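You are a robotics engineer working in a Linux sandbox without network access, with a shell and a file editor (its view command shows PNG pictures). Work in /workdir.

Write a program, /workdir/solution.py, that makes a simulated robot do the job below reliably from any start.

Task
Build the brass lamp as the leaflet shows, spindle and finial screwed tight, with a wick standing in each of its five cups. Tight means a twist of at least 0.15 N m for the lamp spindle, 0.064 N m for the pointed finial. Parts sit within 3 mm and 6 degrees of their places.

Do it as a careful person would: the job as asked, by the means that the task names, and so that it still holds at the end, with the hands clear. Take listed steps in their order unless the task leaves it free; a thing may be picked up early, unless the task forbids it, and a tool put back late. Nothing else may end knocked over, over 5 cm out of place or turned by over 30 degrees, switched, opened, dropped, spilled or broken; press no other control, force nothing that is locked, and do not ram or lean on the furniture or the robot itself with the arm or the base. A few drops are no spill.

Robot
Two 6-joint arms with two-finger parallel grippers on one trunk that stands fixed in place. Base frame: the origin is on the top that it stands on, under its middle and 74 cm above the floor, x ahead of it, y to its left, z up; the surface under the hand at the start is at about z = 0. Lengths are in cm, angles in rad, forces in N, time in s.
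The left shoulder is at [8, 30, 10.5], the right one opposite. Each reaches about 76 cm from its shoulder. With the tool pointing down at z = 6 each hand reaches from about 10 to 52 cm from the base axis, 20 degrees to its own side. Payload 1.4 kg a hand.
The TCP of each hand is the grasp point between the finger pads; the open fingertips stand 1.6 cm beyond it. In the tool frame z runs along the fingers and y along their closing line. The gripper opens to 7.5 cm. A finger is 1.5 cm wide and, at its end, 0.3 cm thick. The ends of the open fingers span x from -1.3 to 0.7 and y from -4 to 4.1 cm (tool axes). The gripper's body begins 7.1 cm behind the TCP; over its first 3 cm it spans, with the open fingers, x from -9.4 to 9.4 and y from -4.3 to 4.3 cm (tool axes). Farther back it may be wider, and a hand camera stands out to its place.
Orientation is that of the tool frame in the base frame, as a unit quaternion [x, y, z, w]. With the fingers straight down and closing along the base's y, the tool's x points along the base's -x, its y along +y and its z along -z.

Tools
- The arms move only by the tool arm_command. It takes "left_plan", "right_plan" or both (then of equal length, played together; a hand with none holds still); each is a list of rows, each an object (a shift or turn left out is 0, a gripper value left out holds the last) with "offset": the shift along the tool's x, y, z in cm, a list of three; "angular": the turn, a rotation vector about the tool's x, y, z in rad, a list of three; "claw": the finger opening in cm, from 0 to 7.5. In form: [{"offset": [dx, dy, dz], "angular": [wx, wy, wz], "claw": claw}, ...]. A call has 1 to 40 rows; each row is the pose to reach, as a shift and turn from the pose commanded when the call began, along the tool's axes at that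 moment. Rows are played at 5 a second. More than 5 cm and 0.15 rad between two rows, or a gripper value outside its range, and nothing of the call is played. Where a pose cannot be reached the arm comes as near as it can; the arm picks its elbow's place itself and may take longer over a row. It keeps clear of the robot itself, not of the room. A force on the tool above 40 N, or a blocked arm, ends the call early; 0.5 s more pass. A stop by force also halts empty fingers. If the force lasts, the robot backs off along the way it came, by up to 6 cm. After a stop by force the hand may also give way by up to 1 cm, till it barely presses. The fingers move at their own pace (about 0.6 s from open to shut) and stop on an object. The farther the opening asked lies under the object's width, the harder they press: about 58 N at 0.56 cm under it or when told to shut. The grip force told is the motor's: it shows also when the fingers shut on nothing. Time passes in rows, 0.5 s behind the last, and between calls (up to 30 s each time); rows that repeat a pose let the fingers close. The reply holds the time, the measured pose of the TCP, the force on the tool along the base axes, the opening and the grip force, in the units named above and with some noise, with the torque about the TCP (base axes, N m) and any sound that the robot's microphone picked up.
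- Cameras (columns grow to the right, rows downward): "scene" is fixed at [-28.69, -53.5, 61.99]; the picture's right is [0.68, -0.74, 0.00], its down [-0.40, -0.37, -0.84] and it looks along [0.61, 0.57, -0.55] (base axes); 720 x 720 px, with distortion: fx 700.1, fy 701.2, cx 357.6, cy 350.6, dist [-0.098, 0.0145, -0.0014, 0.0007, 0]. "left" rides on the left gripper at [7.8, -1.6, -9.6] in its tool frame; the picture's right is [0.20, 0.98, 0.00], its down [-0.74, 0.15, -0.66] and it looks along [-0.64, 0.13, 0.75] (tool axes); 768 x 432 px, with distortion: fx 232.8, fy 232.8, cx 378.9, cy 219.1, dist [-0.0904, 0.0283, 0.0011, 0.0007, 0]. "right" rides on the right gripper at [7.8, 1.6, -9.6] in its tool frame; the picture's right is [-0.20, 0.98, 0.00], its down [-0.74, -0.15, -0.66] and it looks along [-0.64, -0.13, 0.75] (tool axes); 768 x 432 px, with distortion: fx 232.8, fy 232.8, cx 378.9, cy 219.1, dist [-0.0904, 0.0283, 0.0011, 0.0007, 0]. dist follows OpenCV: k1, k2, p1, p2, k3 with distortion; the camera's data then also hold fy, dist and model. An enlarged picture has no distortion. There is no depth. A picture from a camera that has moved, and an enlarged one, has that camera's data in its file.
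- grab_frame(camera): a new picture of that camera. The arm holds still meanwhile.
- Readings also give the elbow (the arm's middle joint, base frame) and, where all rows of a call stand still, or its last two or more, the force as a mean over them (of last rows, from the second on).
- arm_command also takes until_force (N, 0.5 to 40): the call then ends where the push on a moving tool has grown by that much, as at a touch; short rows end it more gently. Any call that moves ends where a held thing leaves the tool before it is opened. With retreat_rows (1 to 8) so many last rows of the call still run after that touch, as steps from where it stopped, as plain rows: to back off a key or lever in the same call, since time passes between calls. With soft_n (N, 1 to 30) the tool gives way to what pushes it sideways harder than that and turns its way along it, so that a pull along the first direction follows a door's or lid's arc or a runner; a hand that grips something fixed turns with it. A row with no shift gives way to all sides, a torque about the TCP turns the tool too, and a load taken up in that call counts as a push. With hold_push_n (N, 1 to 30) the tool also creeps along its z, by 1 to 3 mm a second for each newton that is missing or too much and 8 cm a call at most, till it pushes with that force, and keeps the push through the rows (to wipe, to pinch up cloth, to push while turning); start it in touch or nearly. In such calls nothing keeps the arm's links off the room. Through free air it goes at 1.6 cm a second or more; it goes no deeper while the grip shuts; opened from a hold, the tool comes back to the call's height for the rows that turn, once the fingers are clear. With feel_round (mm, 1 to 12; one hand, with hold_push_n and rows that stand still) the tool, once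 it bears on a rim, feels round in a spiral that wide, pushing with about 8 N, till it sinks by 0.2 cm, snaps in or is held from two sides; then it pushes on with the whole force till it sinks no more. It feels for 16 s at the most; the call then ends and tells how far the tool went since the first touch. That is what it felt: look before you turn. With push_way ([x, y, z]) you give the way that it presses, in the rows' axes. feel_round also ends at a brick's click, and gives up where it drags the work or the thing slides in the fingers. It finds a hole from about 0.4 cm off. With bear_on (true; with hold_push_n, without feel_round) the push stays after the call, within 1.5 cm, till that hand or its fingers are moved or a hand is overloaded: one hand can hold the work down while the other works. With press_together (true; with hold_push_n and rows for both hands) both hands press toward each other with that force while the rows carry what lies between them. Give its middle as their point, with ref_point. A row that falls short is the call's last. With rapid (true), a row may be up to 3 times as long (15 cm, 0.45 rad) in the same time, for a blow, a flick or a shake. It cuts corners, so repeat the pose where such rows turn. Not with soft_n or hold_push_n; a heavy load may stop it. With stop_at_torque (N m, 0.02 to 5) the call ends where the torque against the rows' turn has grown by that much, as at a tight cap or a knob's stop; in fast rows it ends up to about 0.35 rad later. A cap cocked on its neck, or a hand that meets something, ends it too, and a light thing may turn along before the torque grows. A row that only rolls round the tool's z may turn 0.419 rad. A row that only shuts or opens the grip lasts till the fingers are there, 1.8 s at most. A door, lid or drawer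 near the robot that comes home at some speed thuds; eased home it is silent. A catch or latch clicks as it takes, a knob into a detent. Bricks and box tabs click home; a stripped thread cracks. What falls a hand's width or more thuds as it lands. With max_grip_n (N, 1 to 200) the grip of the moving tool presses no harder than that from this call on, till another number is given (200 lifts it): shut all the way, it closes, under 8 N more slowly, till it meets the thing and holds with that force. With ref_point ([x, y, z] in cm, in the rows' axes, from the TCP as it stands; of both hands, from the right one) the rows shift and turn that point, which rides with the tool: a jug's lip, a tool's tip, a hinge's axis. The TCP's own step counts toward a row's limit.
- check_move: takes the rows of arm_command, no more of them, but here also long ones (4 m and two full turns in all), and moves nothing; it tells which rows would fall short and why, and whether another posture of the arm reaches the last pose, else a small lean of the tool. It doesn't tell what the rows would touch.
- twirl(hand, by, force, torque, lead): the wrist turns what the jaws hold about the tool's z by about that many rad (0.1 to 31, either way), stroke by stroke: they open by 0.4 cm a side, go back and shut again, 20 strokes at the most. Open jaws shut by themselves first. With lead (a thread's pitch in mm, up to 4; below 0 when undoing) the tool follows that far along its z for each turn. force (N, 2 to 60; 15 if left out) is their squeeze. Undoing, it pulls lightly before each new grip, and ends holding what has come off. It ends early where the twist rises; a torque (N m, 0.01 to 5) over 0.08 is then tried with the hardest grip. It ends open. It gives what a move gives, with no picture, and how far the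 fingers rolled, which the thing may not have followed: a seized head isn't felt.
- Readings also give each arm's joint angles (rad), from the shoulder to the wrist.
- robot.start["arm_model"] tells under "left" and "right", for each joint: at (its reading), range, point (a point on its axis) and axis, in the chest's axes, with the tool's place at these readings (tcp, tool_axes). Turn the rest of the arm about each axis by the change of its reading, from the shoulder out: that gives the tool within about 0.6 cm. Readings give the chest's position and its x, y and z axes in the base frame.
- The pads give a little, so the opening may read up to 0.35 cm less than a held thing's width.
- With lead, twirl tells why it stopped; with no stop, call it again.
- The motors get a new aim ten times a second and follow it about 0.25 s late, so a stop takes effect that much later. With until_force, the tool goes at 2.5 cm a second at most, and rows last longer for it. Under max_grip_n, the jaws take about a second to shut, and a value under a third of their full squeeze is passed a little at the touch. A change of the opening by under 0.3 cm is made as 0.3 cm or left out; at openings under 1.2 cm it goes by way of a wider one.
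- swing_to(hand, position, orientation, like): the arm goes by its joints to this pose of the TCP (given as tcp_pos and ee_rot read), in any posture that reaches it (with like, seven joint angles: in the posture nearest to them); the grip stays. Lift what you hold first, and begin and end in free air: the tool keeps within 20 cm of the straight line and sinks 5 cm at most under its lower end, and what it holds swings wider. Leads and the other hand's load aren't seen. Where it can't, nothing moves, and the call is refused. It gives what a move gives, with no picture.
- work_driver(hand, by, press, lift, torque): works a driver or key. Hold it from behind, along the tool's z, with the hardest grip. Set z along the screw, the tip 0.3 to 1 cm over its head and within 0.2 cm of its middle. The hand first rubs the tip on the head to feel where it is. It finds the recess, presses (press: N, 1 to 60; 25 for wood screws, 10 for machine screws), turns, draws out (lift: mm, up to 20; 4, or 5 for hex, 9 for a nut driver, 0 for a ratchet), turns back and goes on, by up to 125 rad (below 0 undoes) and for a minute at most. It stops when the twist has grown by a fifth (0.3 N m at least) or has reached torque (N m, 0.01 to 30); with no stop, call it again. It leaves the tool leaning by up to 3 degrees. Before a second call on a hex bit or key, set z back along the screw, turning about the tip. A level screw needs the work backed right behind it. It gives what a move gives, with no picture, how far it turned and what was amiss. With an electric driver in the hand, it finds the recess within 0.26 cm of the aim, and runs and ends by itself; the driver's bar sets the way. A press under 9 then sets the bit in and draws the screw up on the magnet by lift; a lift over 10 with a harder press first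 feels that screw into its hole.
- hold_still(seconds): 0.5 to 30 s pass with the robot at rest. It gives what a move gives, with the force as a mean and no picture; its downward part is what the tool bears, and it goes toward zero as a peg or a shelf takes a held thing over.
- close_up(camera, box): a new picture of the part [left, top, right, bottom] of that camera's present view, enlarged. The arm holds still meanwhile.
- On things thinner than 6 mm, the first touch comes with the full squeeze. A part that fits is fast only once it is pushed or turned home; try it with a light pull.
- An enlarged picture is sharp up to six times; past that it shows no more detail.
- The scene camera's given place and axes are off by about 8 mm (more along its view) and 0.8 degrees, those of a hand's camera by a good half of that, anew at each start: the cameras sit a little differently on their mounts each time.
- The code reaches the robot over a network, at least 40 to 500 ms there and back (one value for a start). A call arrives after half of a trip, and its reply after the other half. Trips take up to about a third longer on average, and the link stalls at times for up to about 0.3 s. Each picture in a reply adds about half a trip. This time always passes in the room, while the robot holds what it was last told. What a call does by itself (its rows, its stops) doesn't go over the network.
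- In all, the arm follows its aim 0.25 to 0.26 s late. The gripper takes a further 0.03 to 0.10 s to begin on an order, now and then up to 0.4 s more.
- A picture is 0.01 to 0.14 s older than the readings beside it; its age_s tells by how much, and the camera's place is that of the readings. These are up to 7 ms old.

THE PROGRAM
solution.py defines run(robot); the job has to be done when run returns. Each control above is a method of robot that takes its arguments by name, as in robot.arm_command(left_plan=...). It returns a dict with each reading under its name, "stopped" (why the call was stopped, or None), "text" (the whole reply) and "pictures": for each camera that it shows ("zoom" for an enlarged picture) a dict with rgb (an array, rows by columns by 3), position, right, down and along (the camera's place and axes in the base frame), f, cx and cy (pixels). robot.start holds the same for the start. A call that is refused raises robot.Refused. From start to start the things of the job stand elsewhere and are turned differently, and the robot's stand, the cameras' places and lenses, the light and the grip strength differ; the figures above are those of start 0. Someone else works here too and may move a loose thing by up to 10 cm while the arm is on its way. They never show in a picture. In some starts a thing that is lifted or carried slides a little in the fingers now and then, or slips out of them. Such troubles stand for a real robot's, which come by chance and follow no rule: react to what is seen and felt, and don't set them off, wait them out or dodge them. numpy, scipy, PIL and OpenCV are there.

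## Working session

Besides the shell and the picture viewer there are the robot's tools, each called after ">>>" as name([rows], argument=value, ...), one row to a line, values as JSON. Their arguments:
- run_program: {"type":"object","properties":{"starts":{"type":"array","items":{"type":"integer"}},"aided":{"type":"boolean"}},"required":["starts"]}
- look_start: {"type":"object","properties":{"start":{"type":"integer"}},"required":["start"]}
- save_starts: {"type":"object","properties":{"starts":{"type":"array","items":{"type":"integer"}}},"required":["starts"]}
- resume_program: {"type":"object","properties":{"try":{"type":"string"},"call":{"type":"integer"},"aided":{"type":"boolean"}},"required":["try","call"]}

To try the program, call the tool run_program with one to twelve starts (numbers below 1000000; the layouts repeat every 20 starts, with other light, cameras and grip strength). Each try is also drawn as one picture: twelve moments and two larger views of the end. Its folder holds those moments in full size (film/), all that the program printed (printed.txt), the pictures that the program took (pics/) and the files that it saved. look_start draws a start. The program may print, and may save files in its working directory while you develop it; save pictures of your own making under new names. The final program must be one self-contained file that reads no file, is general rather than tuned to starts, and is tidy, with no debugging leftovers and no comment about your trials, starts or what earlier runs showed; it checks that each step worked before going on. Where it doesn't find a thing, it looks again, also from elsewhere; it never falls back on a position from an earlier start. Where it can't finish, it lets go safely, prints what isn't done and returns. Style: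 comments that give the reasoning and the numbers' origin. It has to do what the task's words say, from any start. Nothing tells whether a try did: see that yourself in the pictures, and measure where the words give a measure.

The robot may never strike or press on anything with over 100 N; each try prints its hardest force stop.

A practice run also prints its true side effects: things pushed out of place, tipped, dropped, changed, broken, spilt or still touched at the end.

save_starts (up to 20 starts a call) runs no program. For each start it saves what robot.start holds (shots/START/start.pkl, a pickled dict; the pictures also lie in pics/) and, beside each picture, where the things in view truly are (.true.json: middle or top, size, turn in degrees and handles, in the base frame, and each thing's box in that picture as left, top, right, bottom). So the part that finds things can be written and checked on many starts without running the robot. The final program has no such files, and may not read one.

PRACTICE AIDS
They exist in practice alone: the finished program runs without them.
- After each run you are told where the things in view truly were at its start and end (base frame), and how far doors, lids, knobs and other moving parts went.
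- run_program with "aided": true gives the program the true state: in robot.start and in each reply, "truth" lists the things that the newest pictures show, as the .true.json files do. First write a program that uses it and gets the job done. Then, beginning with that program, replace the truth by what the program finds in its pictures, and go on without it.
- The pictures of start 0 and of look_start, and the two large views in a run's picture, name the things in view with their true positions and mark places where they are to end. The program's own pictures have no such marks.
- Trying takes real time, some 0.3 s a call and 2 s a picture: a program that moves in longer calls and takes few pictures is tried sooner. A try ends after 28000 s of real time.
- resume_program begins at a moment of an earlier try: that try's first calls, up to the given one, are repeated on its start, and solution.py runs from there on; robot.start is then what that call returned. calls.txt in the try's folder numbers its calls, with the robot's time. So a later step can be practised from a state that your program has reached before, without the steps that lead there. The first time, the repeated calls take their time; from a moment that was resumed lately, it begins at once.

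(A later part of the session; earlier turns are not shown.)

```bash
cd /workdir; cat src/25_room.py src/30_motion.py
```

```text
# --------------------------------------------------------------------------- keeping clear
SPARE = 0.05  # rad that a joint keeps from its end, so that corrections have room
LEVERS = np.array([45.0, 45.0, 40.0, 28.0, 20.0, 12.0])  # cm that the hand moves for a rad of each joint


def hand_balls(arm, gap):
    """Balls (x, y, z, radius) in tool axes that cover the fingers, the body and the camera."""
    balls = []
    for z in (1.55, 0.9, 0.2, -0.5, -1.2, -2.0, -3.0, -4.0, -5.0, -6.0, -7.0):
        x0, x1, inner, outer = (np.interp(-z, -FINGER[:, 0], FINGER[:, k]) for k in range(1, 5))
        for w in np.linspace(0, 1, int((x1 - x0) / 1.1) + 2):
            for y in (inner, outer * w + min(outer, inner + 0.8) * (1 - w)):
                balls += [(x0 + w * (x1 - x0), side * (gap / 2 + y), z, 0.0) for side in (-1, 1)]
    half = max(4.3, gap / 2 + 3.5)
    balls += [(x, y, -7.4, 1.0) for x in np.linspace(-8.4, -0.3, 8) for y in np.linspace(1 - half, half - 1, 9)]
    balls += [(-4.4, 0, -11.5, 4.2), (-4.4, 0, -15.0, 3.6)]
    lens = arm.told_mount[:3, 3] - 1.2 * arm.told_mount[:3, 2]
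    balls += [(*lens, 2.1)] + [(x, lens[1], -11.0, 1.2) for x in (1.0, 3.0, 5.0)]
    return np.array(balls)


def link_balls(arm, q):
    """Balls along the upper arm (the first five), the forearm and the wrist."""
    p = arm.chain(q + arm.errors[:6])[2] + arm.errors[12:15]
    w = np.linspace(0, 1, 5)[:, None]
    return np.c_[np.vstack([p[1] + w * (p[2] - p[1]), p[2] + w * (p[3] - p[2]), p[4]]), np.full(11, 4.0)]


def arm_solids(arm):
    """Rough solids round an arm's base, upper arm and forearm."""
    p, cube = link_balls(arm, arm.q)[[0, 4, 9], :3], 3.0 * np.array(list(itertools.product((-1, 1), repeat=3)))
    return lathe([(4.5, 0), (4.5, 13)], 12, arm.base) + [np.vstack([a + cube, b + cube]) for a, b in zip(p, p[1:])]


def moved_balls(T, balls):
    return np.c_[apply(T, balls[:, :3]), balls[:, 3]]


def ball_gap(a, b):
    return float((cdist(a[:, :3], b[:, :3]) - a[:, 3:] - b[:, 3]).min())


class Space:
    """The room as one arm has to reckon with it: upright cylinders round the solids of things, the
    trays, the table, the leaflet (posed at the middle of its lower edge, 42 cm wide and leaning back
    by 20 degrees) and the other arm."""

    def __init__(self, arm, other, things, trays, leaflet, gap, load=None):
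        self.arm, self.trays, self.leaflet = arm, trays, leaflet
        self.hand = hand_balls(arm, gap)
        if load is not None:
            self.hand = np.vstack([self.hand, np.c_[load[::3], np.zeros(len(load[::3]))]])
        self.other = np.vstack([link_balls(other, other.q), moved_balls(other.pose, hand_balls(other, other.gap)[::2])])
        # The arms' bases, and the trunk's post between them.
        columns = [(*a.base[:2], 4.5, 0.0, 13.0) for a in (arm, other)] + [(0.0, 0.0, 6.0, 0.0, 20.0)]
        for thing in things:
            for solid in thing.shape.solids:
                p = apply(thing.pose, solid)
                middle = (p.min(0) + p.max(0))[:2] / 2
                columns.append((*middle, np.linalg.norm(p[:, :2] - middle, axis=1).max(), p[:, 2].min(), p[:, 2].max()))
        self.columns = np.array(columns)

    def clearance(self, T, q):
        """The least distance from the arm, with its tool at T, to anything."""
        hand, links = moved_balls(T, self.hand), link_balls(self.arm, q)
        balls = np.vstack([hand, links[5:]])
        z, c = balls[:, 2], self.columns
        beside = cdist(balls[:, :2], c[:, :2]) - c[:, 2]
        over = np.maximum(c[:, 3] - z[:, None], z[:, None] - c[:, 4])
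        away = np.where((beside > 0) & (over > 0), np.hypot(beside, over), np.maximum(beside, over)).min(1)
        local = apply(inverse(self.leaflet), balls[:, :3])
        away = np.minimum(np.minimum(away, z), np.maximum(0.34 * z - 0.94 * local[:, 0], np.abs(local[:, 1]) - 21.0) - 0.5)
        for tray in self.trays:
            local = apply(inverse(tray.pose), balls[:, :3])
            outside = (np.abs(local[:, :2]) - TRAY_HALF).max(1)
            away = np.minimum(away, np.hypot(np.maximum(outside, 0), z - TRAY_FLOOR))
            away = np.minimum(away, np.hypot(np.maximum(np.abs(outside + 0.4) - 0.4, 0), np.maximum(z - TRAY_RIM, 0)))
        return min(float((away - balls[:, 3]).min()), ball_gap(balls, self.other) - 0.5, ball_gap(hand, links[:5]))

    def least(self, poses):
        """The least clearance over tool poses; -1 if the arm cannot take one of them."""
        least, near = np.inf, None
        for T in poses:
            near = self.arm.joints_for(T, near)
            if self.arm.spare(near) < SPARE:
                return -1.0
            least = min(least, self.clearance(T, near))
        return least

    def routes(self, start, goal, chance, margin=2.0):
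        """Free ways between two sets of joint angles, the plainest first. Going by the joints keeps
        them within their ranges, which a straight line of the tool does not."""
        arm = self.arm
        ends = [arm.true_pose(q) for q in (start, goal)]
        tight = [min(0.8 * self.clearance(T, q), self.clearance(T, q) - 0.1) for T, q in zip(ends, (start, goal))]

        def length(*way):
            return np.linalg.norm(np.diff(way, axis=0) * LEVERS, axis=1).sum()

        def clear(q):
            """Near an end that is itself close to something, less than the margin has to do."""
            T = arm.true_pose(q, sag=0.0)
            return self.clearance(T, q) >= min([margin] + [t + 0.2 * norm(T[:3, 3] - E[:3, 3]) - 0.3 for t, E in zip(tight, ends)])

        def steps(a, b):
            return list(np.linspace(a, b, int(np.abs((b - a) * LEVERS).sum() / 1.5) + 3)[1:])

        def free(a, b):
            along = steps(a, b)
            return all(clear(q) for first in range(7) for q in along[first::7])

        def over(E, spread):
            """A posture somewhere above a pose, turned toward the arm's own direction."""
            p = E[:3, 3] + spread * np.r_[chance.normal(0, 5, 2), chance.uniform(2, 22)]
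            heading = heading_of(E) + chance.uniform(0, 1) * min(spread, 1) * wrap(arm.bearing(p) - heading_of(E))
            q = arm.joints_for(frame(np.minimum(p, [99, 99, 34]), tool_axes(heading, tilt_of(E) + chance.normal(0, 0.15 * spread))))
            return None if q is None else np.clip(q, arm.range[:, 0] + 2 * SPARE, arm.range[:, 1] - 2 * SPARE)

        def shortened(way):
            if len(way) < 3:
                return way
            return way[:1] + shortened(way[next((k for k in range(len(way) - 1, 1, -1) if free(way[0], way[k])), 1):])

        if free(start, goal):
            yield [start, goal]
        firsts, lasts = ([q for q in (over(E, chance.uniform(0.3, 1)) for _ in range(16)) if q is not None] for E in ends)
        firsts, lasts = [q for q in firsts if free(start, q)], [q for q in lasts if free(q, goal)]
        ways = [([start, a, goal], (a, goal)) for a in firsts] + [([start, b, goal], (start, b)) for b in lasts]
        ways += [([start, a, b, goal], (a, b)) for a in firsts for b in lasts]
        for way, untested in sorted(ways, key=lambda way: length(*way[0]))[:60]:
            if free(*untested):
                yield way
        # Last, two trees of free ways grow from the ends toward random postures till they meet.
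        trees = [[start]] + [[start, a] for a in firsts], [[goal]] + [[goal, b] for b in lasts]
        for turn in range(300):
            aim, tips = over(ends[turn % 2], chance.uniform(0.2, 2.5)), []
            for tree in () if aim is None else trees[::1 if turn % 4 < 2 else -1]:
                way = min(tree, key=lambda way: length(way[-1], aim))
                reached = list(itertools.takewhile(clear, steps(way[-1], aim)))
                if len(reached) < 3:
                    break
                met, aim = norm(reached[-1] - aim) < 1e-9, reached[-1]
                tree.append(way + [aim])
                tips.append(tree[-1])
                if met and len(tips) == 2:
                    out, back = tips if tips[0][0] is start else tips[::-1]
                    yield shortened(out + back[-2::-1])
# --------------------------------------------------------------------------- moving and looking
TURN_SPEED = 0.55  # rad/s; a row may turn by 0.15 rad, and STICK takes up the rest
STICK = np.array([1.0, 1.5, 1.5, 7.5, 8.5, 10.0]) / 1000  # rad by which friction keeps each joint behind its command


class Trouble(Exception):
    """A step did not work."""


class Stopped(Trouble):
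    """A move ended before its goal."""


def between(A, B, w):
    """The pose a share w of the way from A to B: a straight line, turning evenly about the vertical."""
    turn = wrap(heading_of(B) - heading_of(A))
    rest = rotvec(rot([0, 0, -turn]) @ B[:3, :3] @ A[:3, :3].T)
    return frame(A[:3, 3] + w * (B[:3, 3] - A[:3, 3]), rot([0, 0, w * turn]) @ rot(w * rest) @ A[:3, :3])


def paced(poses, speed):
    """For each row (5 a second) along the given poses, easing in and out: its leg and its share of that."""
    legs = [max(norm(B[:3, 3] - A[:3, 3]) / speed, norm(rotvec(B[:3, :3] @ A[:3, :3].T)) / TURN_SPEED, 1e-6)
            for A, B in zip(poses, poses[1:])]
    ends = np.r_[0, np.cumsum(legs)]
    count = int(np.ceil(ends[-1] * 5)) + (2 if ends[-1] > 0.4 else 0)
    pace = np.minimum(np.minimum(np.arange(1, count + 1), np.arange(count, 0, -1)) / 3, 1)
    for t in np.cumsum(pace) / pace.sum() * ends[-1]:
        k = min(np.searchsorted(ends, t) - 1, len(legs) - 1)
        yield k, (t - ends[k]) / legs[k]


def spaced(poses, speed):
    return [between(poses[k], poses[k + 1], w) for k, w in paced(poses, speed)]


class Body:
    """The robot's calls, in true poses."""

    def __init__(self, robot):
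        self.robot = robot
        self.left, self.right = Arm("left", robot.start), Arm("right", robot.start)

    def call(self, name, **arguments):
        reply = getattr(self.robot, name)(**arguments)
        if "left_tcp_pos" in reply:
            self.left.take(reply)
            self.right.take(reply)
        return reply

    def other(self, arm):
        return self.right if arm is self.left else self.left

    @staticmethod
    def rows(start, told):
        rows, last = [], np.zeros(3)
        for T in told:
            step = inverse(start) @ T
            turn = rotvec(step[:3, :3])
            if norm(turn - last) > 4.0:  # past half a turn the vector has jumped to the other way round
                turn *= 1 - 2 * np.pi / max(norm(turn), 1e-9)
            rows.append({"offset": step[:3, 3].tolist(), "angular": turn.tolist()})
            last = turn
        return rows

    def in_reach(self, arm, postures):
        """Asks the robot whether it can go through these joint angles; it knows its own bulk best."""
        picks = np.unique(np.linspace(0, len(postures) - 1, 40).round().astype(int))
        rows = self.rows(arm.aim, [arm.chain(postures[k])[0] for k in picks])
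        return "fall short" not in self.call("check_move", **{arm.side + "_plan": rows})["text"]

    def postures(self, arm, poses, q=None):
        found, q = [], arm.q if q is None else q
        for T in poses:
            q = arm.joints_for(T, q)
            if arm.spare(q) < 0:
                raise Trouble("the %s arm cannot reach %s" % (arm.side, T[:3, 3].round(1)))
            found.append(q)
        return found

    def play(self, arm, postures, **options):
        """Runs through joint angles, a row each. Each joint's command leads it by what friction takes.
        Once the joints are there that lead is dropped, so that they have no cause to creep on."""
        way, last, commands = np.zeros(6), arm.meant, []
        for q in postures:
            way, last = np.clip(way + (q - last) / 0.002, -1, 1), q
            commands.append(q + arm.bias + way * STICK)
        commands = np.clip(commands + commands[-1:] * 2 + [last + arm.bias], arm.range[:, 0] + 0.01, arm.range[:, 1] - 0.01)
        told = [arm.chain(q)[0] for q in commands]
        while told:
            rows = list(itertools.takewhile(lambda row: norm(row["angular"]) < 2.8, self.rows(arm.aim, told[:40])))
            reply = self.call("arm_command", **{arm.side + "_plan": rows}, **options)
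            if reply["stopped"] or "out of reach" in reply["text"]:
                arm.aim, arm.meant, arm.bias = arm.told.copy(), arm.q, np.zeros(6)
                raise Stopped(reply["stopped"] or "the %s arm fell short" % arm.side)
            arm.aim, told = told[len(rows) - 1], told[len(rows):]
        arm.meant = last

    def move(self, arm, *poses, speed=10.0, **options):
        """Straight lines of the tool."""
        self.play(arm, self.postures(arm, spaced([arm.goal] + list(poses), speed)), **options)

    def withdraw(self, arm, *shifts):
        """Shifts the hand along a line of points, as far as its joints go."""
        postures, q = [], arm.q
        for T in spaced([arm.goal] + [shifted(arm.goal, shift) for shift in shifts], 5.0):
            q = arm.joints_for(T, q)
            if arm.spare(q) < 0.01:
                break
            postures.append(q)
        if postures:
            self.play(arm, postures)

    def follow(self, arm, way):
        """Straight lines of the joints. False, with nothing moved, if the robot is in its own way."""
        fine = np.vstack([np.linspace(a, b, 12, endpoint=False) for a, b in zip(way, way[1:])] + [way[-1]])
        postures = [fine[k] + w * (fine[k + 1] - fine[k]) for k, w in paced([arm.chain(q)[0] for q in fine], 20.0)]
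        if not self.in_reach(arm, postures):
            return False
        self.play(arm, postures)
        return True

    def correct(self, arm, target):
        """Goes to a pose, making up for what the joints have fallen short so far. For free air only."""
        arm.bias, arm.meant = np.clip(arm.bias + arm.meant - arm.q, -0.08, 0.08), arm.q
        self.move(arm, target, speed=4.0)

    def steer(self, arm, point, place, make_up=False):
        """Takes a point that rides with the tool to a place nearby, by the three big joints alone.
        They repeat to half a millimetre, whereas the wrist's friction is worth two or three."""
        T, axes, pivots = arm.chain(arm.meant)
        rates, now = np.cross(axes[:3], apply(T, point) - pivots[:3]).T, apply(arm.goal, point)
        if make_up:
            arm.bias = arm.bias + np.r_[np.linalg.solve(rates, now - apply(arm.pose, point)), 0, 0, 0]
        step, rows = np.r_[np.linalg.solve(rates, place - now), 0, 0, 0], int(norm(place - now) / 0.3) + 1
        self.play(arm, [arm.meant + step * (k + 1) / rows for k in range(rows)])

    def trim(self, arm, point, place, within=0.07):
        """Steers a point till the readings have it at a place. For free air only."""
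        for _ in range(4):
            if norm(apply(arm.pose, point) - place) < within:
                break
            self.steer(arm, point, place, True)

    def jaws(self, arm, opening, force=None):
        options = {} if force is None else {"max_grip_n": force}
        return self.call("arm_command", **{arm.side + "_plan": [{"claw": float(opening)}] * 2}, **options)

    def look(self, arm, points=None, margin=0.5):
        """A picture of a hand's camera: the whole, or enlarged round points with a margin in cm."""
        if points is None:
            picture = self.call("grab_frame", camera=arm.side)["pictures"][arm.side]
        else:
            wide = View(self.robot.start["pictures"][arm.side], arm.pose @ arm.mount())
            uv = np.clip(wide.project(points), 0, wide.size)
            pad = margin * wide.f[0] / norm(np.mean(points, 0) - wide.pose[:3, 3])
            # A sixth of the picture is the smallest box that still gains detail.
            half = wide.size / 2 * np.clip(((np.ptp(uv, axis=0) + 2 * pad) / wide.size).max(), 1 / 6, 0.95)
            middle = np.clip((uv.min(0) + uv.max(0)) / 2, half, wide.size - half)
            box = [int(v) for v in np.r_[middle - half, middle + half]]
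            picture = self.call("close_up", camera=arm.side, box=box)["pictures"]["zoom"]
        return self.view(arm, picture)

    def view(self, arm, picture):
        q = arm.solve(camera_frame(picture) @ inverse(arm.told_mount), arm.q)
        view = View(picture, arm.true_pose(q) @ arm.mount())
        other = self.other(arm)
        view.arm, view.q, view.gap, view.tool = arm, q, arm.gap, arm.true_pose(q)
        rest = Shape([apply(other.pose, s) for s in gripper(other.gap, 0.12).solids] + arm_solids(arm) + arm_solids(other), DARK)
        view.blinds = [(gripper(arm.gap), inverse(arm.mount())), (rest, inverse(view.pose))]
        return view
```

```bash
cd /workdir; cat src/40_bench.py src/60_work.py
```

```text
# --------------------------------------------------------------------------- what stands where, and ways round it
def box_points(place, radius, low, high):
    return np.array([[x, y, z] for x in (-radius, radius) for y in (-radius, radius) for z in (low, high)]) + place


def flat(heading):
    return np.array([np.cos(heading), np.sin(heading), 0.0])


class Bench(Body):
    """Keeps what is known of the room, and takes the arms through it."""

    def __init__(self, robot):
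        super().__init__(robot)
        self.trays, self.loose, self.built = [], [], []  # built: what is on the lamp, posed in the foot's frame
        self.foot, self.leaflet, self.worker = None, None, None
        self.chance = np.random.default_rng(0)
        for arm in (self.left, self.right):
            arm.held = None  # a Thing posed in the tool's frame
            arm.watching = False
            arm.rest = frame(arm.base + 19 * flat(0.5 * arm.sign) + 21 * UP, tool_axes(0.4 * arm.sign, 0.55))

    def lamp(self):
        return [Thing(FOOT, self.foot), Thing(rod(self.seat()), self.foot)] + [Thing(t.shape, self.foot @ t.pose) for t in self.built]

    def seat(self):
        """The height at which the next part comes to rest on the lamp."""
        return FOOT.height + sum(t.shape.rise for t in self.built if t.shape is not WICK)

    def space(self, arm, gap=None, without=None, loaded=True):
        things = [t for t in self.loose + self.lamp() if t is not without]
        load = arm.held.points if loaded and arm.held else None
        return Space(arm, self.other(arm), things, self.trays, self.leaflet, arm.gap if gap is None else gap, load)

    def travel(self, arm, goal, first_call=True):
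        """Takes a hand to a pose by a free way. If there is none, an idle other arm makes room."""
        end, other = self.postures(arm, [goal], arm.joints_for(goal))[0], self.other(arm)
        arm.watching = False
        for way in itertools.islice(self.space(arm).routes(arm.meant, end, self.chance), 10):
            if self.follow(arm, way):
                return
        if first_call and not other.held and norm(other.goal[:3, 3] - other.rest[:3, 3]) > 0.5:
            self.travel(other, other.rest, False)
            return self.travel(arm, goal, False)
        raise Trouble("the %s arm finds no way to %s" % (arm.side, goal[:3, 3].round(1)))

    def park(self, arm):
        if norm(arm.goal[:3, 3] - arm.rest[:3, 3]) > 0.5:
            self.travel(arm, arm.rest)

    def viewpoints(self, arm, points, distances, heights, wish, keep_from=None, tilts=(0.35, 1.2)):
        """Free poses, best first by wish(pose), from which the camera sees the points past
        its own fingers. keep_from: balls that the arm is to leave room for."""
        chance, middle, mount, space = self.chance, points.mean(0), arm.mount(), self.space(arm)
        lens = View(self.robot.start["pictures"][arm.side], None)
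        blinds = [hull(flatten(apply(inverse(mount), solid)))[1:] for solid in gripper(arm.gap, 0.3).solids]
        found = []
        for _ in range(1500):
            way = arm.bearing(middle) + chance.uniform(-1.4, 1.4)
            eye = middle * [1, 1, 0] - chance.uniform(*distances) * flat(way) + chance.uniform(*heights) * UP
            axes = tool_axes(way + chance.uniform(-0.9, 0.9), chance.uniform(*tilts))
            T = frame(eye - axes @ mount[:3, 3], axes)
            seen = apply(inverse(T @ mount), points)
            xy = flatten(seen)
            if seen[:, 2].min() > 5 and np.abs(xy).max() < 1.4 and lens.holds(lens.pixels(xy), 12).all() \
                    and all((xy @ a.T - b).max(1).min() > 0 for a, b in blinds):
                found.append((wish(T), T))
        for _, T in sorted(found, key=lambda pair: -pair[0]):
            q = arm.joints_for(T)
            # Nothing is known of the table far out to the arm's side.
            if arm.spare(q) < 2 * SPARE or space.clearance(T, q) < 2.5 or arm.sign * arm.bearing(T[:3, 3]) > 1.1:
                continue
            if keep_from is None or ball_gap(np.vstack([moved_balls(T, space.hand), link_balls(arm, q)]), keep_from) > 4.0:
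                yield T

    def go_to_first(self, arm, poses):
        for T, _ in zip(poses, range(8)):
            try:
                return self.travel(arm, T)
            except Stopped:
                raise
            except Trouble:
                continue
        raise Trouble("the %s arm finds no place to look from" % arm.side)
# --------------------------------------------------------------------------- taking and putting down
def pinch_pose(point, lowest, heading, tilt):
    """The tool's pose that has a point between the pads, raised if need be to keep the fingertips over lowest."""
    axes = tool_axes(heading, tilt)
    T = frame(point - axes @ PAD, axes)
    return shifted(T, max(lowest - apply(T, FINGERTIP)[:, 2].min(), 0.0) * UP)


def grip_pose(kind, place, heading, tilt):
    """The tool's pose for a part that stands at a place."""
    return pinch_pose(place, place[2] + kind.tip, heading, tilt)


def taking(thing, heading, tilt):
    """The tool's pose for a part that stands or has fallen over."""
    if thing.upright:
        return grip_pose(thing.shape, thing.place, heading, tilt)
    return pinch_pose(apply(thing.pose, thing.shape.waist * UP), thing.points[:, 2].min() + 0.2, heading, tilt)


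def width_of(thing):
    return thing.shape.width if thing.upright else 2 * thing.shape.radius


def carrying(hold, place, heading):
    """The tool's pose that has a part, posed at hold in the tool's frame, upright at a place."""
    axis = hold[:3, 2]
    axes = tool_axes(heading, np.arctan2(-axis[0], -axis[2]))
    axes = rot(np.cross(axes @ axis, UP)) @ axes
    return frame(place - axes @ hold[:3, 3], axes)


def slid(held, x):
    """A held thing's pose, shifted by x[:3], turned by x[3:6] about the pads and by x[6] about its own axis."""
    return shifted(turned(held.pose, x[3:6], PAD), x[:3]) @ frame(R=rot(x[6] * UP))


HOVER = 5.0  # over the tallest loose part, the spindle
CLEAR = 0.45  # share of an outline with an edge by it that counts as seen; chance gives up to 0.35
TILTS = np.radians(np.arange(-30, 47, 4))  # at the table the hand's body sets one limit, its camera the other


class Gone(Trouble):
    """A thing is not where it was."""

    def __init__(self, thing):
        super().__init__("the %s is not where it should be" % thing.shape.name)
        self.thing = thing


class LampGone(Trouble):
    """The lamp is not where it was."""


class Hands(Survey):
    def own_space(self, arm, gap, without=None, loaded=False):
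        """The room without the other arm, which gives way when the time comes."""
        space = self.space(arm, gap, without, loaded)
        space.other = space.other[:1]
        return space

    def lamp_heading(self, arm, kind, hold, place, enough=0.5):
        """The heading nearest the arm's own direction at which it can bring a held part down over a place."""
        space = self.own_space(arm, kind.width + 1.0)
        for turn in sorted(np.arange(-1.5, 1.51, 0.15), key=abs):
            heading = arm.bearing(place) + turn
            if space.least([carrying(hold, place + z * UP, heading) for z in (0.6, 2.0, 4.0)]) > enough:
                return heading
        return None

    def tilts_for(self, arm, kind, goal):
        """The tilts of the hand at which it can bring a part that it took upright to goal. The part may
        swing a little in the fingers, so the tilts next to them have to do as well."""
        tilts = np.radians(np.arange(14, 51, 4))
        good = [self.lamp_heading(arm, kind, inverse(grip_pose(kind, np.zeros(3), 0.0, tilt)), goal) is not None for tilt in tilts]
        return [tilts[k] for k in range(1, len(tilts) - 1) if all(good[k - 1:k + 2])]

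    def grasps(self, arm, thing, tilts, opening, worth):
        """Poses to take a thing from, the best first by their room and by worth(pose)."""
        space, axis, found = self.own_space(arm, opening, thing), thing.pose[:3, 2], []
        if abs(axis[2]) > 0.95:
            headings = arm.bearing(thing.place) + np.radians(np.arange(-132, 133, 12))
        else:  # the fingers have to close across its axis
            headings = np.arctan2(axis[1], axis[0]) + np.array([0, np.pi])
        for heading, tilt in itertools.product(headings, tilts):
            G = taking(thing, heading, tilt)
            # The fingertips have to go near the floor, so the test is made with them a little higher.
            room = space.least([shifted(G, z * UP) for z in (0.6, HOVER)])
            if room > 0.55:
                found.append((3 * min(room, 0.85) - 0.3 * abs(wrap(heading - arm.bearing(thing.place))) + worth(G), G))
        return [G for _, G in sorted(found, key=lambda pair: -pair[0])]

    def look_at(self, arm, thing, points, margin):
        view = self.look(arm, points[::4], margin).trusting()
        view.blinds += [(t.shape, inverse(view.pose) @ t.pose) for t in self.loose + self.lamp() if t is not thing]
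        return view

    def check_round(self, arm):
        """Makes sure that the loose things near the hand still stand where they did."""
        view = self.look(arm)
        self.refresh([view])
        for thing in self.loose:
            if norm(thing.place - view.pose[:3, 3]) < 25:
                fit = Fit([(view, thing.shape)], lambda x: [inverse(view.pose) @ shifted(thing.pose, x)], np.zeros(3), [0.3, 0.3, 0.15], (6, 4, 3), count=60)
                self.note("near", thing.shape.name, fit.points[0], fit.support[0])
                if fit.points[0] >= 25 and fit.support[0] < 0.2:
                    raise Gone(thing)

    def check_place(self, arm, thing):
        """Measures a loose thing afresh from where the hand is."""
        view = self.look_at(arm, thing, thing.points, 0.8)
        before = inverse(view.pose) @ thing.pose
        start = (view.pose @ best_shift(view, thing.shape, before, 0.5 / norm(before[:3, 3]))[0])[:3, 3] - thing.place

        def pose(x):
            return shifted(turned(thing.pose, x[3] * UP, apply(thing.pose, thing.shape.centre)), x[:3])
        fit = Fit([(view, thing.shape)], lambda x: [inverse(view.pose) @ pose(x)], np.zeros(4), [0.3, 0.3, 0.1, 0.1], NARROW[1:], x=np.r_[start, 0])
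        self.note("place", thing.shape.name, fit.x, fit.support, fit.points)
        if fit.share < CLEAR:
            raise Gone(thing)
        thing.pose = pose(fit.x)

    def check_hold(self, arm):
        """Measures how the part lies between the fingers, which leave it free to slide along the pads
        and to swing about the closing line, and little else. Tells by how much that has changed."""
        held = arm.held
        if self.lost(arm):
            raise Trouble("the %s is not between the fingers" % held.shape.name)
        view = self.look_at(arm, held, apply(arm.pose, held.points), 0.9)
        starts = [(NARROW, 0, 0, 0), (WIDE, 0, 0, 0)] + [(WIDE, *start) for start in ((0.4, 0.4, 0), (0, 0, 0.25), (0, 0, -0.25), (-0.4, 0.4, 0), (0.4, -0.4, 0), (0.8, 0.8, 0))]
        fit = best_fit(Fit([(view, held.shape)], lambda x: [inverse(arm.mount()) @ slid(held, x)], np.zeros(7),
                           [0.3, 0.1, 0.3, 0.025, 0.1, 0.025, 0.1], reaches, x=[across, 0, along, 0, swing, 0, 0])
                       for reaches, across, along, swing in starts)
        self.note("hold", held.shape.name, fit.x, fit.support, fit.points, arm.gap)
        self.drawn([(view, held.shape)], [inverse(arm.mount()) @ slid(held, fit.x)])
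        if fit.share < CLEAR:
            raise Trouble("the %s does not lie in the fingers as it should" % held.shape.name)
        held.pose = slid(held, fit.x)
        return norm(fit.x[:3]) + 2 * abs(fit.x[4])

    @staticmethod
    def lost(arm):
        return arm.gap < 0.5 * arm.held.shape.width

    def hover(self, arm, poses):
        """Goes over the first of the poses that there is a way to."""
        for T in itertools.islice(poses, 6):
            try:
                self.travel(arm, shifted(T, HOVER * UP))
            except Stopped:
                raise
            except Trouble:
                continue
            if self.in_reach(arm, self.postures(arm, spaced([arm.goal, T], 10.0))):
                return T
        raise Trouble("the %s arm finds no way down" % arm.side)

    def pick(self, arm, thing, grasps, opening):
        kind = thing.shape
        self.jaws(arm, opening, 200)
        G = self.hover(arm, grasps)
        heading, tilt = heading_of(G), tilt_of(G)
        self.note("grasp", kind.name, np.degrees([heading, tilt]))
        self.check_round(arm)
        for height in (1.2, 0.15):
            self.check_place(arm, thing)
            G = taking(thing, heading, tilt)
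            self.correct(arm, shifted(G, height * UP))
        self.trim(arm, PAD, apply(G, PAD), 0.1)
        # The closing fingers centre the part and set its axis square to their closing line.
        hold = inverse(arm.pose) @ thing.pose
        hold = turned(hold, np.cross(hold[:3, 2], hold[:3, 2] * [1, 0, 1]), PAD)
        hold[1, 3] = 0.0
        self.jaws(arm, 0.0, kind.squeeze)
        self.loose.remove(thing)
        arm.held = Thing(kind, hold)
        self.move(arm, shifted(G, HOVER * UP), speed=6.0)
        self.check_hold(arm)

    def let_go(self, arm, wider=1.6):
        self.jaws(arm, min(max(arm.gap, arm.held.shape.width) + wider, 7.5))
        arm.held, arm.bias = None, np.zeros(6)

    def retreat(self, arm):
        """Takes a hand some way off whatever it is near: back, up, or both, as there is the most room."""
        space, start, back = self.space(arm), arm.goal, -flat(heading_of(arm.goal))

        def room(way):
            return sum(min(space.least([shifted(start, shift)]), 2.0) for shift in (way[0], (way[0] + way[1]) / 2, way[1]))
        self.withdraw(arm, *max([(1.2 * UP, 1.5 * UP + 4.5 * back), (2.0 * UP, 4.5 * UP), (2.0 * UP, 4.0 * UP + 3.0 * back),
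                                 (2.0 * back, 4.5 * back + UP)], key=room))

    def open_spots(self, arm, kind, near):
        """Level places with room round them for a part, the best first."""
        def room(xy):
            return min([norm(xy - t.middle[:2]) - t.shape.bound for t in self.loose] + [norm(xy - self.foot[:2, 3]) - 9.0]
                       + [abs(off_tray(tray, xy) + 0.4) + 1.0 for tray in self.trays]  # a rim is low
                       + [(self.leaflet[:2, 3] - xy) @ self.leaflet[:2, 0] - 5.0, xy[0] - 10.0, 48.0 - abs(xy[1])]) - kind.bound
        spots = [arm.base[:2] + r * flat(a)[:2] for r in range(18, 40, 3) for a in np.arange(-1.3, 1.31, 0.13)]
        spots = [xy for xy in spots if room(xy) > 1.3]
        return [self.floor_at(xy) for xy in sorted(spots, key=lambda xy: 0.06 * norm(xy - near[:2]) - min(room(xy), 3.5))]

    def set_down(self, arm, near):
        """Sets the held part on an open spot, as near to upright as the hand can turn it."""
        held, space = arm.held, self.own_space(arm, arm.gap + 1.0)
        spots = self.open_spots(arm, held.shape, near)[:30]

        def poses():
            for tilt in sorted(TILTS, key=lambda tilt: lean(frame(R=tool_axes(0.0, tilt)) @ held.pose)):
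                for turn, spot in itertools.product((0.0, 0.5, -0.5), spots):
                    T = held.shape.resting(spot + 0.15 * UP, tool_axes(arm.bearing(spot) + turn, tilt) @ held.pose[:3, :3]) @ inverse(held.pose)
                    T = shifted(T, max(spot[2] + 0.2 - apply(T, FINGERTIP)[:, 2].min(), 0.0) * UP)
                    if space.least([shifted(T, z * UP) for z in (0.6, HOVER)]) > 0.55:
                        yield T
                        break
        T = self.hover(arm, poses())
        self.note("DOWN", held.shape.name, T[:3, 3], np.degrees(tilt_of(T)), lean(T @ held.pose))
        if self.lost(arm):
            raise Trouble("the %s is not between the fingers" % held.shape.name)
        self.correct(arm, shifted(T, 0.8 * UP))
        self.correct(arm, T)
        self.let_go(arm, 1.2)
        self.withdraw(arm, HOVER * UP)
        self.search(T[:3, 3])

    def rearrange(self, thing, near, neighbours=2):
        """Moves a part that has fallen over or is hemmed in to an open spot, turning it toward upright
        on the way. If the fingers cannot get at it, a neighbour is moved instead."""
        def worth(G):
            hold = inverse(G) @ thing.pose
            return -0.1 * min(lean(frame(R=tool_axes(0.0, tilt)) @ hold) for tilt in TILTS[2:])
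        opening = width_of(thing) + 1.0
        for arm in self.arms_for(thing.place) if opening < 7.5 else ():
            grasps = self.grasps(arm, thing, TILTS, opening, worth)
            if grasps:
                self.note("REARRANGE", thing.shape.name, thing.middle, lean(thing.pose))
                self.pick(arm, thing, grasps, opening)
                return self.set_down(arm, near)
        others = [t for t in self.loose if t is not thing and norm(t.middle - thing.middle) < 12]
        if not neighbours or not others:
            raise Trouble("there is no way to take the %s" % thing.shape.name)
        other = min(others, key=lambda t: norm(t.middle - thing.middle) - t.shape.bound)
        return self.rearrange(other, 3 * other.place - 2 * thing.place, neighbours - 1)
```

```bash
cd /workdir; cat src/65_lamp.py; sed -n 1,200p src/70_job.py
```

```text
# --------------------------------------------------------------------------- measuring at the lamp
class Eyes(Hands):
    def watch(self, worker, poses):
        """Puts the other hand where it leaves the worker room for these poses and its camera sees the
        top of the lamp across the worker's line of sight in the last of them."""
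        arm, top = self.other(worker), self.foot[:3, 3] + ROD_TOP * UP
        heading, hand = heading_of(poses[-1]), hand_balls(worker, 5.0)[::2]
        room = np.vstack([np.vstack([moved_balls(T, hand), link_balls(worker, q)])
                          for T, q in ((T, worker.joints_for(T)) for T in poses) if q is not None])

        def across(T):
            way = (top - (T @ arm.mount())[:3, 3]) * [1, 1, 0]
            return abs(np.cross(flat(heading), way)[2]) / norm(way)
        if arm.watching and across(arm.goal) > 0.6 and ball_gap(self.space(worker).other, room) > 3.5:
            return
        self.note("watch")
        self.jaws(arm, 7.5, 200)
        self.go_to_first(arm, self.viewpoints(arm, box_points(top, 4.0, -3, 4), (20, 38), (ROD_TOP + 1.5, ROD_TOP + 7),
                                              lambda T: across(T) - norm(T[:3, 3] - top) / 50, room))
        arm.watching = True

    def fit_lamp(self, views, marks, part, pose, spread, yaws=(0.0,)):
        """Fits the lamp's place and turn, by some of its things (marks), together with one part.
        pose(x, lamp) is that part's pose for parameters x of the given spread. Gives x, the lamp's
        pose as the first view has it, and the support of the part and of the marks in each view."""
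        size, shapes = len(spread), [part] + [t.shape for t in marks]
        sights = [(view, shape) for view in views for shape in shapes]
        local = [inverse(self.foot) @ t.pose for t in marks]
        whole = [(t.shape, inverse(self.foot) @ t.pose) for t in self.lamp()]

        def lamp(x):
            return shifted(self.foot, x[size:size + 3]) @ frame(R=rot(x[size + 3] * UP))

        def poses(x):
            # The two arms' own measures of the room differ by a millimetre or two.
            cameras = [inverse(shifted(view.pose, k * x[-3:])) for k, view in enumerate(views)]
            return [C @ T for C in cameras for T in [pose(x[:size], lamp(x))] + [lamp(x) @ L for L in local]]

        def blinds(x, k):
            first, now = k - k % len(shapes), poses(x)
            foot = now[first + 1] @ inverse(local[0])
            return [(part, now[first])] + [(shape, foot @ L) for shape, L in whole]
        fit = best_fit(Fit(sights, poses, np.r_[np.zeros(size + 3), yaw, np.zeros(3)], np.r_[spread, [0.2] * 3, 0.1, [0.2] * 3], reaches, blinds=blinds)
                       for yaw in yaws for reaches in (NARROW, WIDE))
        self.note("lamp", part.name, fit.x, fit.support, fit.points)
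        self.drawn(sights, poses(fit.x))
        good, count = (fit.support * fit.points).reshape(len(views), -1), fit.points.reshape(len(views), -1)
        return fit.x[:size], lamp(fit.x), good[:, 0] / np.maximum(count[:, 0], 15), good[:, 1:].sum(1) / np.maximum(count[:, 1:].sum(1), 15)

    def follow_lamp(self, pose):
        self.foot = shifted(pose, -pose[2, 3] * UP)

    def aim(self, arm, target, marks):
        """Measures, with both cameras, the held part's hold and where a point of the lamp (given in the
        foot's frame) lies in this arm's own measure."""
        held = arm.held
        if self.lost(arm):
            raise Trouble("the %s is not between the fingers" % held.shape.name)
        points = np.vstack([apply(arm.pose, held.points[::4]), box_points(apply(self.foot, target), 0.8, -2.5, 0)]
                           + [t.points[::4] for t in marks if t.shape is OIL_DISH])
        views = [self.look(a, points, 0.4).trusting() for a in (arm, self.other(arm))]
        self.note("creep", views[0].tool[:3, 3] - arm.pose[:3, 3])
        for again in (False, True):
            x, lamp, own, seen = self.fit_lamp(views, marks, held.shape, lambda x, _: views[0].tool @ slid(held, x), [0.15, 0.04, 0.15, 0.015, 0.05, 0.015, 0.1])
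            if own[0] > CLEAR + 0.1 or again:
                break
            self.check_hold(arm)  # it may have slid
        if seen.max() < CLEAR:
            raise LampGone("the lamp is not where it was")
        held.pose = slid(held, x)
        self.follow_lamp(lamp)
        return apply(lamp, target)

    def inspect(self, arms, part, above=0.0, turned_by=(0.0,)):
        """Where a part of the lamp is, in the first arm's measure, how far that is off its place (cm) and
        how far it leans (degrees); None if it is not seen there. above: how much higher it is expected."""
        lamp = self.lamp()
        own = lamp[2 + self.built.index(part)]
        marks = [t for t in lamp if t is not own and t.shape is not WICK and t.points[:, 2].max() > own.place[2] - 3.0]
        whole_dish = part.shape is WICK or len(turned_by) > 1
        points = np.vstack([own.points[::4], own.points[::4] + above * UP, box_points(own.place, 1.5, -2.0, 0)]
                           + [t.points[::4] for t in marks if t.shape is OIL_DISH and whole_dish])
        views = [self.look(arm, points, 0.6).trusting() for arm in arms]

        def pose(x, lamp):
            return lamp @ shifted(part.pose, above * UP) @ nudge(np.r_[x, 0])
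        x, lamp, seen, _ = self.fit_lamp(views, marks, part.shape, pose, [0.15, 0.15, 0.3, 0.04, 0.04], turned_by)
        if seen.max() < CLEAR:
            return None
        self.follow_lamp(lamp)
        return pose(x, lamp)[:3, 3], x[:3] + above * UP, float(np.degrees(norm(x[3:])))

    def view_lamp(self, arm, part):
        """Takes a hand to a new place from which it sees a part of the lamp."""
        place, before = apply(self.foot, part.place), arm.goal[:3, 3]
        self.jaws(arm, 7.5, 200)
        self.go_to_first(arm, self.viewpoints(arm, box_points(place, 3.5, -1.5, 4), (15, 26), (max(place[2], 7) + 1, max(place[2], 7) + 7),
                                              lambda T: min(norm(T[:3, 3] - before), 10) - norm(T[:3, 3] - place) / 3))

    def find_lamp(self):
        """Finds the lamp anew. It may be anywhere near, so both hands look from their own sides."""
        views = []
        for arm in (self.left, self.right):
            self.park(arm)
            self.jaws(arm, 3.5, 200)
            views += self.first_looks(arm, FIRST_LOOKS[2:4])
        self.refresh(views)
        self.find_foot(views)
        lamp = self.lamp()
        for view in views:
            view.blinds = view.blinds[:2]

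        def pose(x):
            return shifted(self.foot, [x[0], x[1], 0]) @ frame(R=rot(x[2] * UP))
        fit = best_fit(Fit([(view, t.shape) for view in views for t in lamp],
                           lambda x: [inverse(view.pose) @ pose(x) @ inverse(self.foot) @ t.pose for view in views for t in lamp],
                           [0, 0, yaw], [1.0, 1.0, 0.2], (10, 6, 4, 3), count=60) for yaw in np.radians([0, 18, 36, 54]))
        self.foot = pose(fit.x)
        self.note("LAMP", self.foot[:3, 3], fit.share)


# --------------------------------------------------------------------------- the job
class Thread:
    """A screwed part: the top of the stud that it goes on, how far over its seat it stands when the
    thread begins, the pitch, the twist asked for, and the grips that are tried to give that."""

    def __init__(self, top, run, pitch, twist, grips):
        self.top, self.run, self.pitch, self.twist, self.grips = top, run, pitch, twist, grips


# The pads slip at about 0.0095 N m for each newton of grip, so the grip doses the twist. The whole
# lamp turns on the table from about 0.3 N m on.
THREADS = {SPINDLE: Thread(ROD_TOP, 0.75, 0.125, 0.15, (18, 24, 28, 34, 42)),
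           FINIAL: Thread(21.3, 0.6, 0.1, 0.064, (12, 15, 18, 22, 27))}
RUNNING_GRIP = 7.0


class Job(Eyes):
    def entry(self, part):
        """The point, in the foot's frame, where a part's underside first meets the lamp."""
        if part.shape is WICK:
            return part.place + (CUP_RIM - CUP_FLOOR) * UP
        return (THREADS[part.shape].top if part.shape in THREADS else ROD_TOP) * UP

    def marks(self, part):
        """The things of the lamp that a part is aimed by."""
        if part.shape is WICK:
            return [t for t in self.lamp() if t.shape is OIL_DISH]
        return self.lamp()[-1:] if part.shape is FINIAL else self.lamp()[1:2]

    def poses_at_lamp(self, part, hold, heading):
        """The poses that a hand needs room for to put a part on the lamp."""
        entry = apply(self.foot, self.entry(part))
        swings = [carrying(hold, entry, heading + turn) for turn in (0.9, -0.9) if part.shape in THREADS]
        return swings + [carrying(hold, place, heading) for place in (apply(self.foot, part.place), entry + 3.0 * UP)]

    def fetch(self, part):
        """Picks up a loose thing for a place on the lamp, such that it can be brought there. Gives the arm."""
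        kind, goal = part.shape, apply(self.foot, self.entry(part))
        # The farther the hand leans, the lower it can go before its body meets the rod's top.
        best_tilt = 0.8 if part.place[2] < 6 or kind in THREADS else 0.6
        tilts = {arm: self.tilts_for(arm, kind, goal) for arm in (self.left, self.right)}
        for _ in range(6):
            things = sorted((t for t in self.loose if t.shape is kind), key=lambda t: norm(t.place[:2] - goal[:2]))
            if not things:
                raise Trouble("the %s is not found" % kind.name)
            for wider, choice, thing in itertools.product((1.6, 1.0), (0, 1), (t for t in things if t.upright)):
                arm = self.arms_for(thing.place)[choice]
                if choice and norm(thing.place - self.other(arm).base) < 15:  # right under the other arm
                    continue
                grasps = self.grasps(arm, thing, tilts[arm], kind.width + wider, lambda G: -1.5 * abs(tilt_of(G) - best_tilt))
                if grasps:
                    hold = inverse(grasps[0]) @ thing.pose
                    heading = self.lamp_heading(arm, kind, hold, goal, 0.0) or arm.bearing(goal)
                    self.watch(arm, [grasps[0], shifted(grasps[0], HOVER * UP)] + self.poses_at_lamp(part, hold, heading))
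                    self.pick(arm, thing, grasps, kind.width + wider)
                    return arm
            # Both arms reach the table before the lamp.
            self.rearrange(things[0], things[0].place if tilts[self.arms_for(things[0].place)[0]] else self.foot[:3, 3] - [13, 0, 0])
        raise Trouble("there is no way to take the %s" % kind.name)

    def bring(self, arm, part):
        """Carries the held thing to 3 cm over where it enters. Gives the hand's heading there."""
        entry = apply(self.foot, self.entry(part))
        heading = self.lamp_heading(arm, part.shape, arm.held.pose, entry, 0.3)
        if heading is None:
            raise Trouble("the %s cannot be brought to its place as it is held" % part.shape.name)
        self.travel(arm, carrying(arm.held.pose, entry + 3.0 * UP, heading))
        self.watch(arm, self.poses_at_lamp(part, arm.held.pose, heading))
        self.check_hold(arm)
        return heading

    def line_up(self, arm, part, heading):
        """Brings the held thing to 4 mm over where it enters. Gives that point in the arm's own measure."""
        entry = self.entry(part)
        self.correct(arm, carrying(arm.held.pose, apply(self.foot, entry) + 1.2 * UP, heading))
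        place = self.aim(arm, entry, self.marks(part))
        self.correct(arm, carrying(arm.held.pose, place + 0.6 * UP, heading))
        for _ in range(3):
            self.trim(arm, arm.held.place, place + 0.4 * UP)
            place = self.aim(arm, entry, self.marks(part))
            self.note("off", apply(arm.pose, arm.held.place) - place, lean(arm.pose @ arm.held.pose))
            if norm((apply(arm.pose, arm.held.place) - place)[:2]) < 0.1:
                break
        return place

    def sink(self, arm, depth):
        """A careful step straight down. Gives by how much the hand has been held up."""
        before = apply(arm.pose, arm.held.place)
        self.steer(arm, arm.held.place, apply(arm.goal, arm.held.place) - depth * UP)
        self.note("sink", apply(arm.pose, arm.held.place) - before + depth * UP, arm.force)
        return apply(arm.pose, arm.held.place)[2] - before[2] + depth

    def enter(self, arm, top, depth, step):
        """Lowers the held thing to depth under the point top, and stops where the hand is held up by
        3 mm, which its springiness makes about 5 N. Gives the depth that it got to."""
        lag, steps = 0.0, int(np.ceil(depth / step)) + 1
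        way = apply(arm.pose, arm.held.place)[2] - top[2] + depth
        for _ in range(steps):
            lag += self.sink(arm, way / steps)
            if lag > 0.3:
                break
        return top[2] - apply(arm.pose, arm.held.place)[2]

    def lift_off(self, arm, top):
        self.note("BLOCKED", arm.held.shape.name)
        self.move(arm, shifted(arm.goal, (top[2] + 1.5 - apply(arm.goal, arm.held.place)[2]) * UP), speed=4.0)
        self.check_hold(arm)

    def stack(self, arm, part, heading):
        """Slides a part down the rod, as far as the hand has room; it slides the rest by itself."""
        for _ in range(3):
            top = self.line_up(arm, part, heading)
            if self.enter(arm, top, 0.9, 0.4) > 0.55 and self.check_hold(arm) < 0.35:
                break
            self.lift_off(arm, top)
        else:
            raise Trouble("the %s does not go onto the rod" % part.shape.name)

        def at(z):
            return carrying(arm.held.pose, np.r_[top[:2], z], heading)
        space, low = self.space(arm, part.shape.width + 1.6, loaded=False), part.place[2] + top[2] - ROD_TOP + 0.15
        while space.least([at(low)]) < 0.5 and low < top[2] - 1.2:
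            low += 0.2
        self.move(arm, at(low), speed=4.0, until_force=12.0)
        self.note("low", low - part.place[2], apply(arm.pose, arm.held.place) - apply(arm.goal, arm.held.place), arm.force)
        if part.shape is OIL_DISH:  # the lamp's frame turns with the only part that is not round
            pose = arm.pose @ arm.held.pose
            self.foot = frame(self.foot[:3, 3], rot(np.arctan2(pose[1, 0], pose[0, 0]) * UP))

    def start_thread(self, arm, part, heading):
        """Sets a part on its stud, and makes the first turn under a light push so that the thread catches."""
        thread = THREADS[part.shape]
        for _ in range(3):
            top = self.line_up(arm, part, heading)
            self.enter(arm, top, thread.top - part.place[2] - thread.run + 0.5, 0.25)
            seat = self.aim(arm, part.place, self.lamp()[-1:])
            off = apply(arm.pose, arm.held.place) - seat
            self.note("entered", off)
            if off[2] < thread.run + 0.18 and norm(off[:2]) < 0.3:
                break
            self.lift_off(arm, top)
        else:
            raise Trouble("the %s does not go onto its thread" % part.shape.name)
        space = self.space(arm, loaded=False)
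        turns = [turned(arm.goal, -angle * UP, top) for angle in np.arange(0.1, 0.85, 0.1)]
        turns = list(itertools.takewhile(lambda T: space.least([T]) > 0.25, turns))
        if turns:
            self.move(arm, *turns)

    def stand_wick(self, arm, part, heading):
        """The fingertips do not fit into a cup beside the wick, so they stop just over its rim."""
        top = self.line_up(arm, part, heading)
        room = apply(arm.pose, FINGERTIP)[:, 2].min() - apply(arm.pose, arm.held.place)[2]
        self.enter(arm, top, min(room, CUP_RIM - CUP_FLOOR) - 0.08, 0.4)

    def put_on(self, part):
        arm = self.worker = self.fetch(part)
        heading = self.bring(arm, part)
        (self.stand_wick if part.shape is WICK else self.start_thread if part.shape in THREADS else self.stack)(arm, part, heading)
        self.let_go(arm, 1.0 if part.shape is WICK else 1.4)
        self.built.append(part)
        self.retreat(arm)

    def locate(self, part, heights=(0.0,), turned_by=(0.0,)):
        """Looks for a part of the lamp, from other places too if need be; see inspect."""
        arms = [self.worker] + [arm for arm in [self.other(self.worker)] if arm.watching and part.place[2] > 13]
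        for look in range(3):
            if look:
                arms = [(self.worker, self.other(self.worker))[look - 1]]
                self.view_lamp(arms[0], part)
            for above in heights:
                found = self.inspect(arms, part, above, turned_by)
                self.note("seated", part.shape.name, found)
                if found and found[1][2] < max(heights) + 0.3 and norm(found[1][:2]) < (0.4 if part.shape is WICK else 0.3) and found[2] < 6:
                    return found
        raise Gone(part)

    def sweep(self, arm, kind, place, tilt):
        """The headings between which the hand can swing round a part on the lamp, the higher first."""
        space, middle, ends = self.own_space(arm, kind.width + 1.2), arm.bearing(place), []
        for way in (1, -1):
            turn = 0.0
            while turn < 1.1 and space.least([grip_pose(kind, place + z * UP, middle + way * (turn + 0.1), tilt) for z in (0.25, 0.9)]) > 0.3:
                turn += 0.05
            ends.append(middle + way * turn)
        return ends

    def stroke(self, arm, kind, place, tilt, headings, grip, advance):
        """Grips at the first heading and swings round the part's axis to the second, so that the part
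        turns clockwise, and lets go. Gives the twist read at the end."""
        def arc(first, last, drop):
            return [grip_pose(kind, place - w * drop * UP, first + w * (last - first), tilt) for w in np.linspace(0, 1, 12)[1:]]
        back = arc(headings[0] + wrap(heading_of(arm.goal) - headings[0]), headings[0], 0.0)
        arm.bias = np.zeros(6)
        self.move(arm, *back)
        self.trim(arm, PAD, apply(back[-1], PAD), 0.15)
        self.jaws(arm, 0.0, grip)
        gripped = abs(arm.gap - kind.width) < 0.5
```

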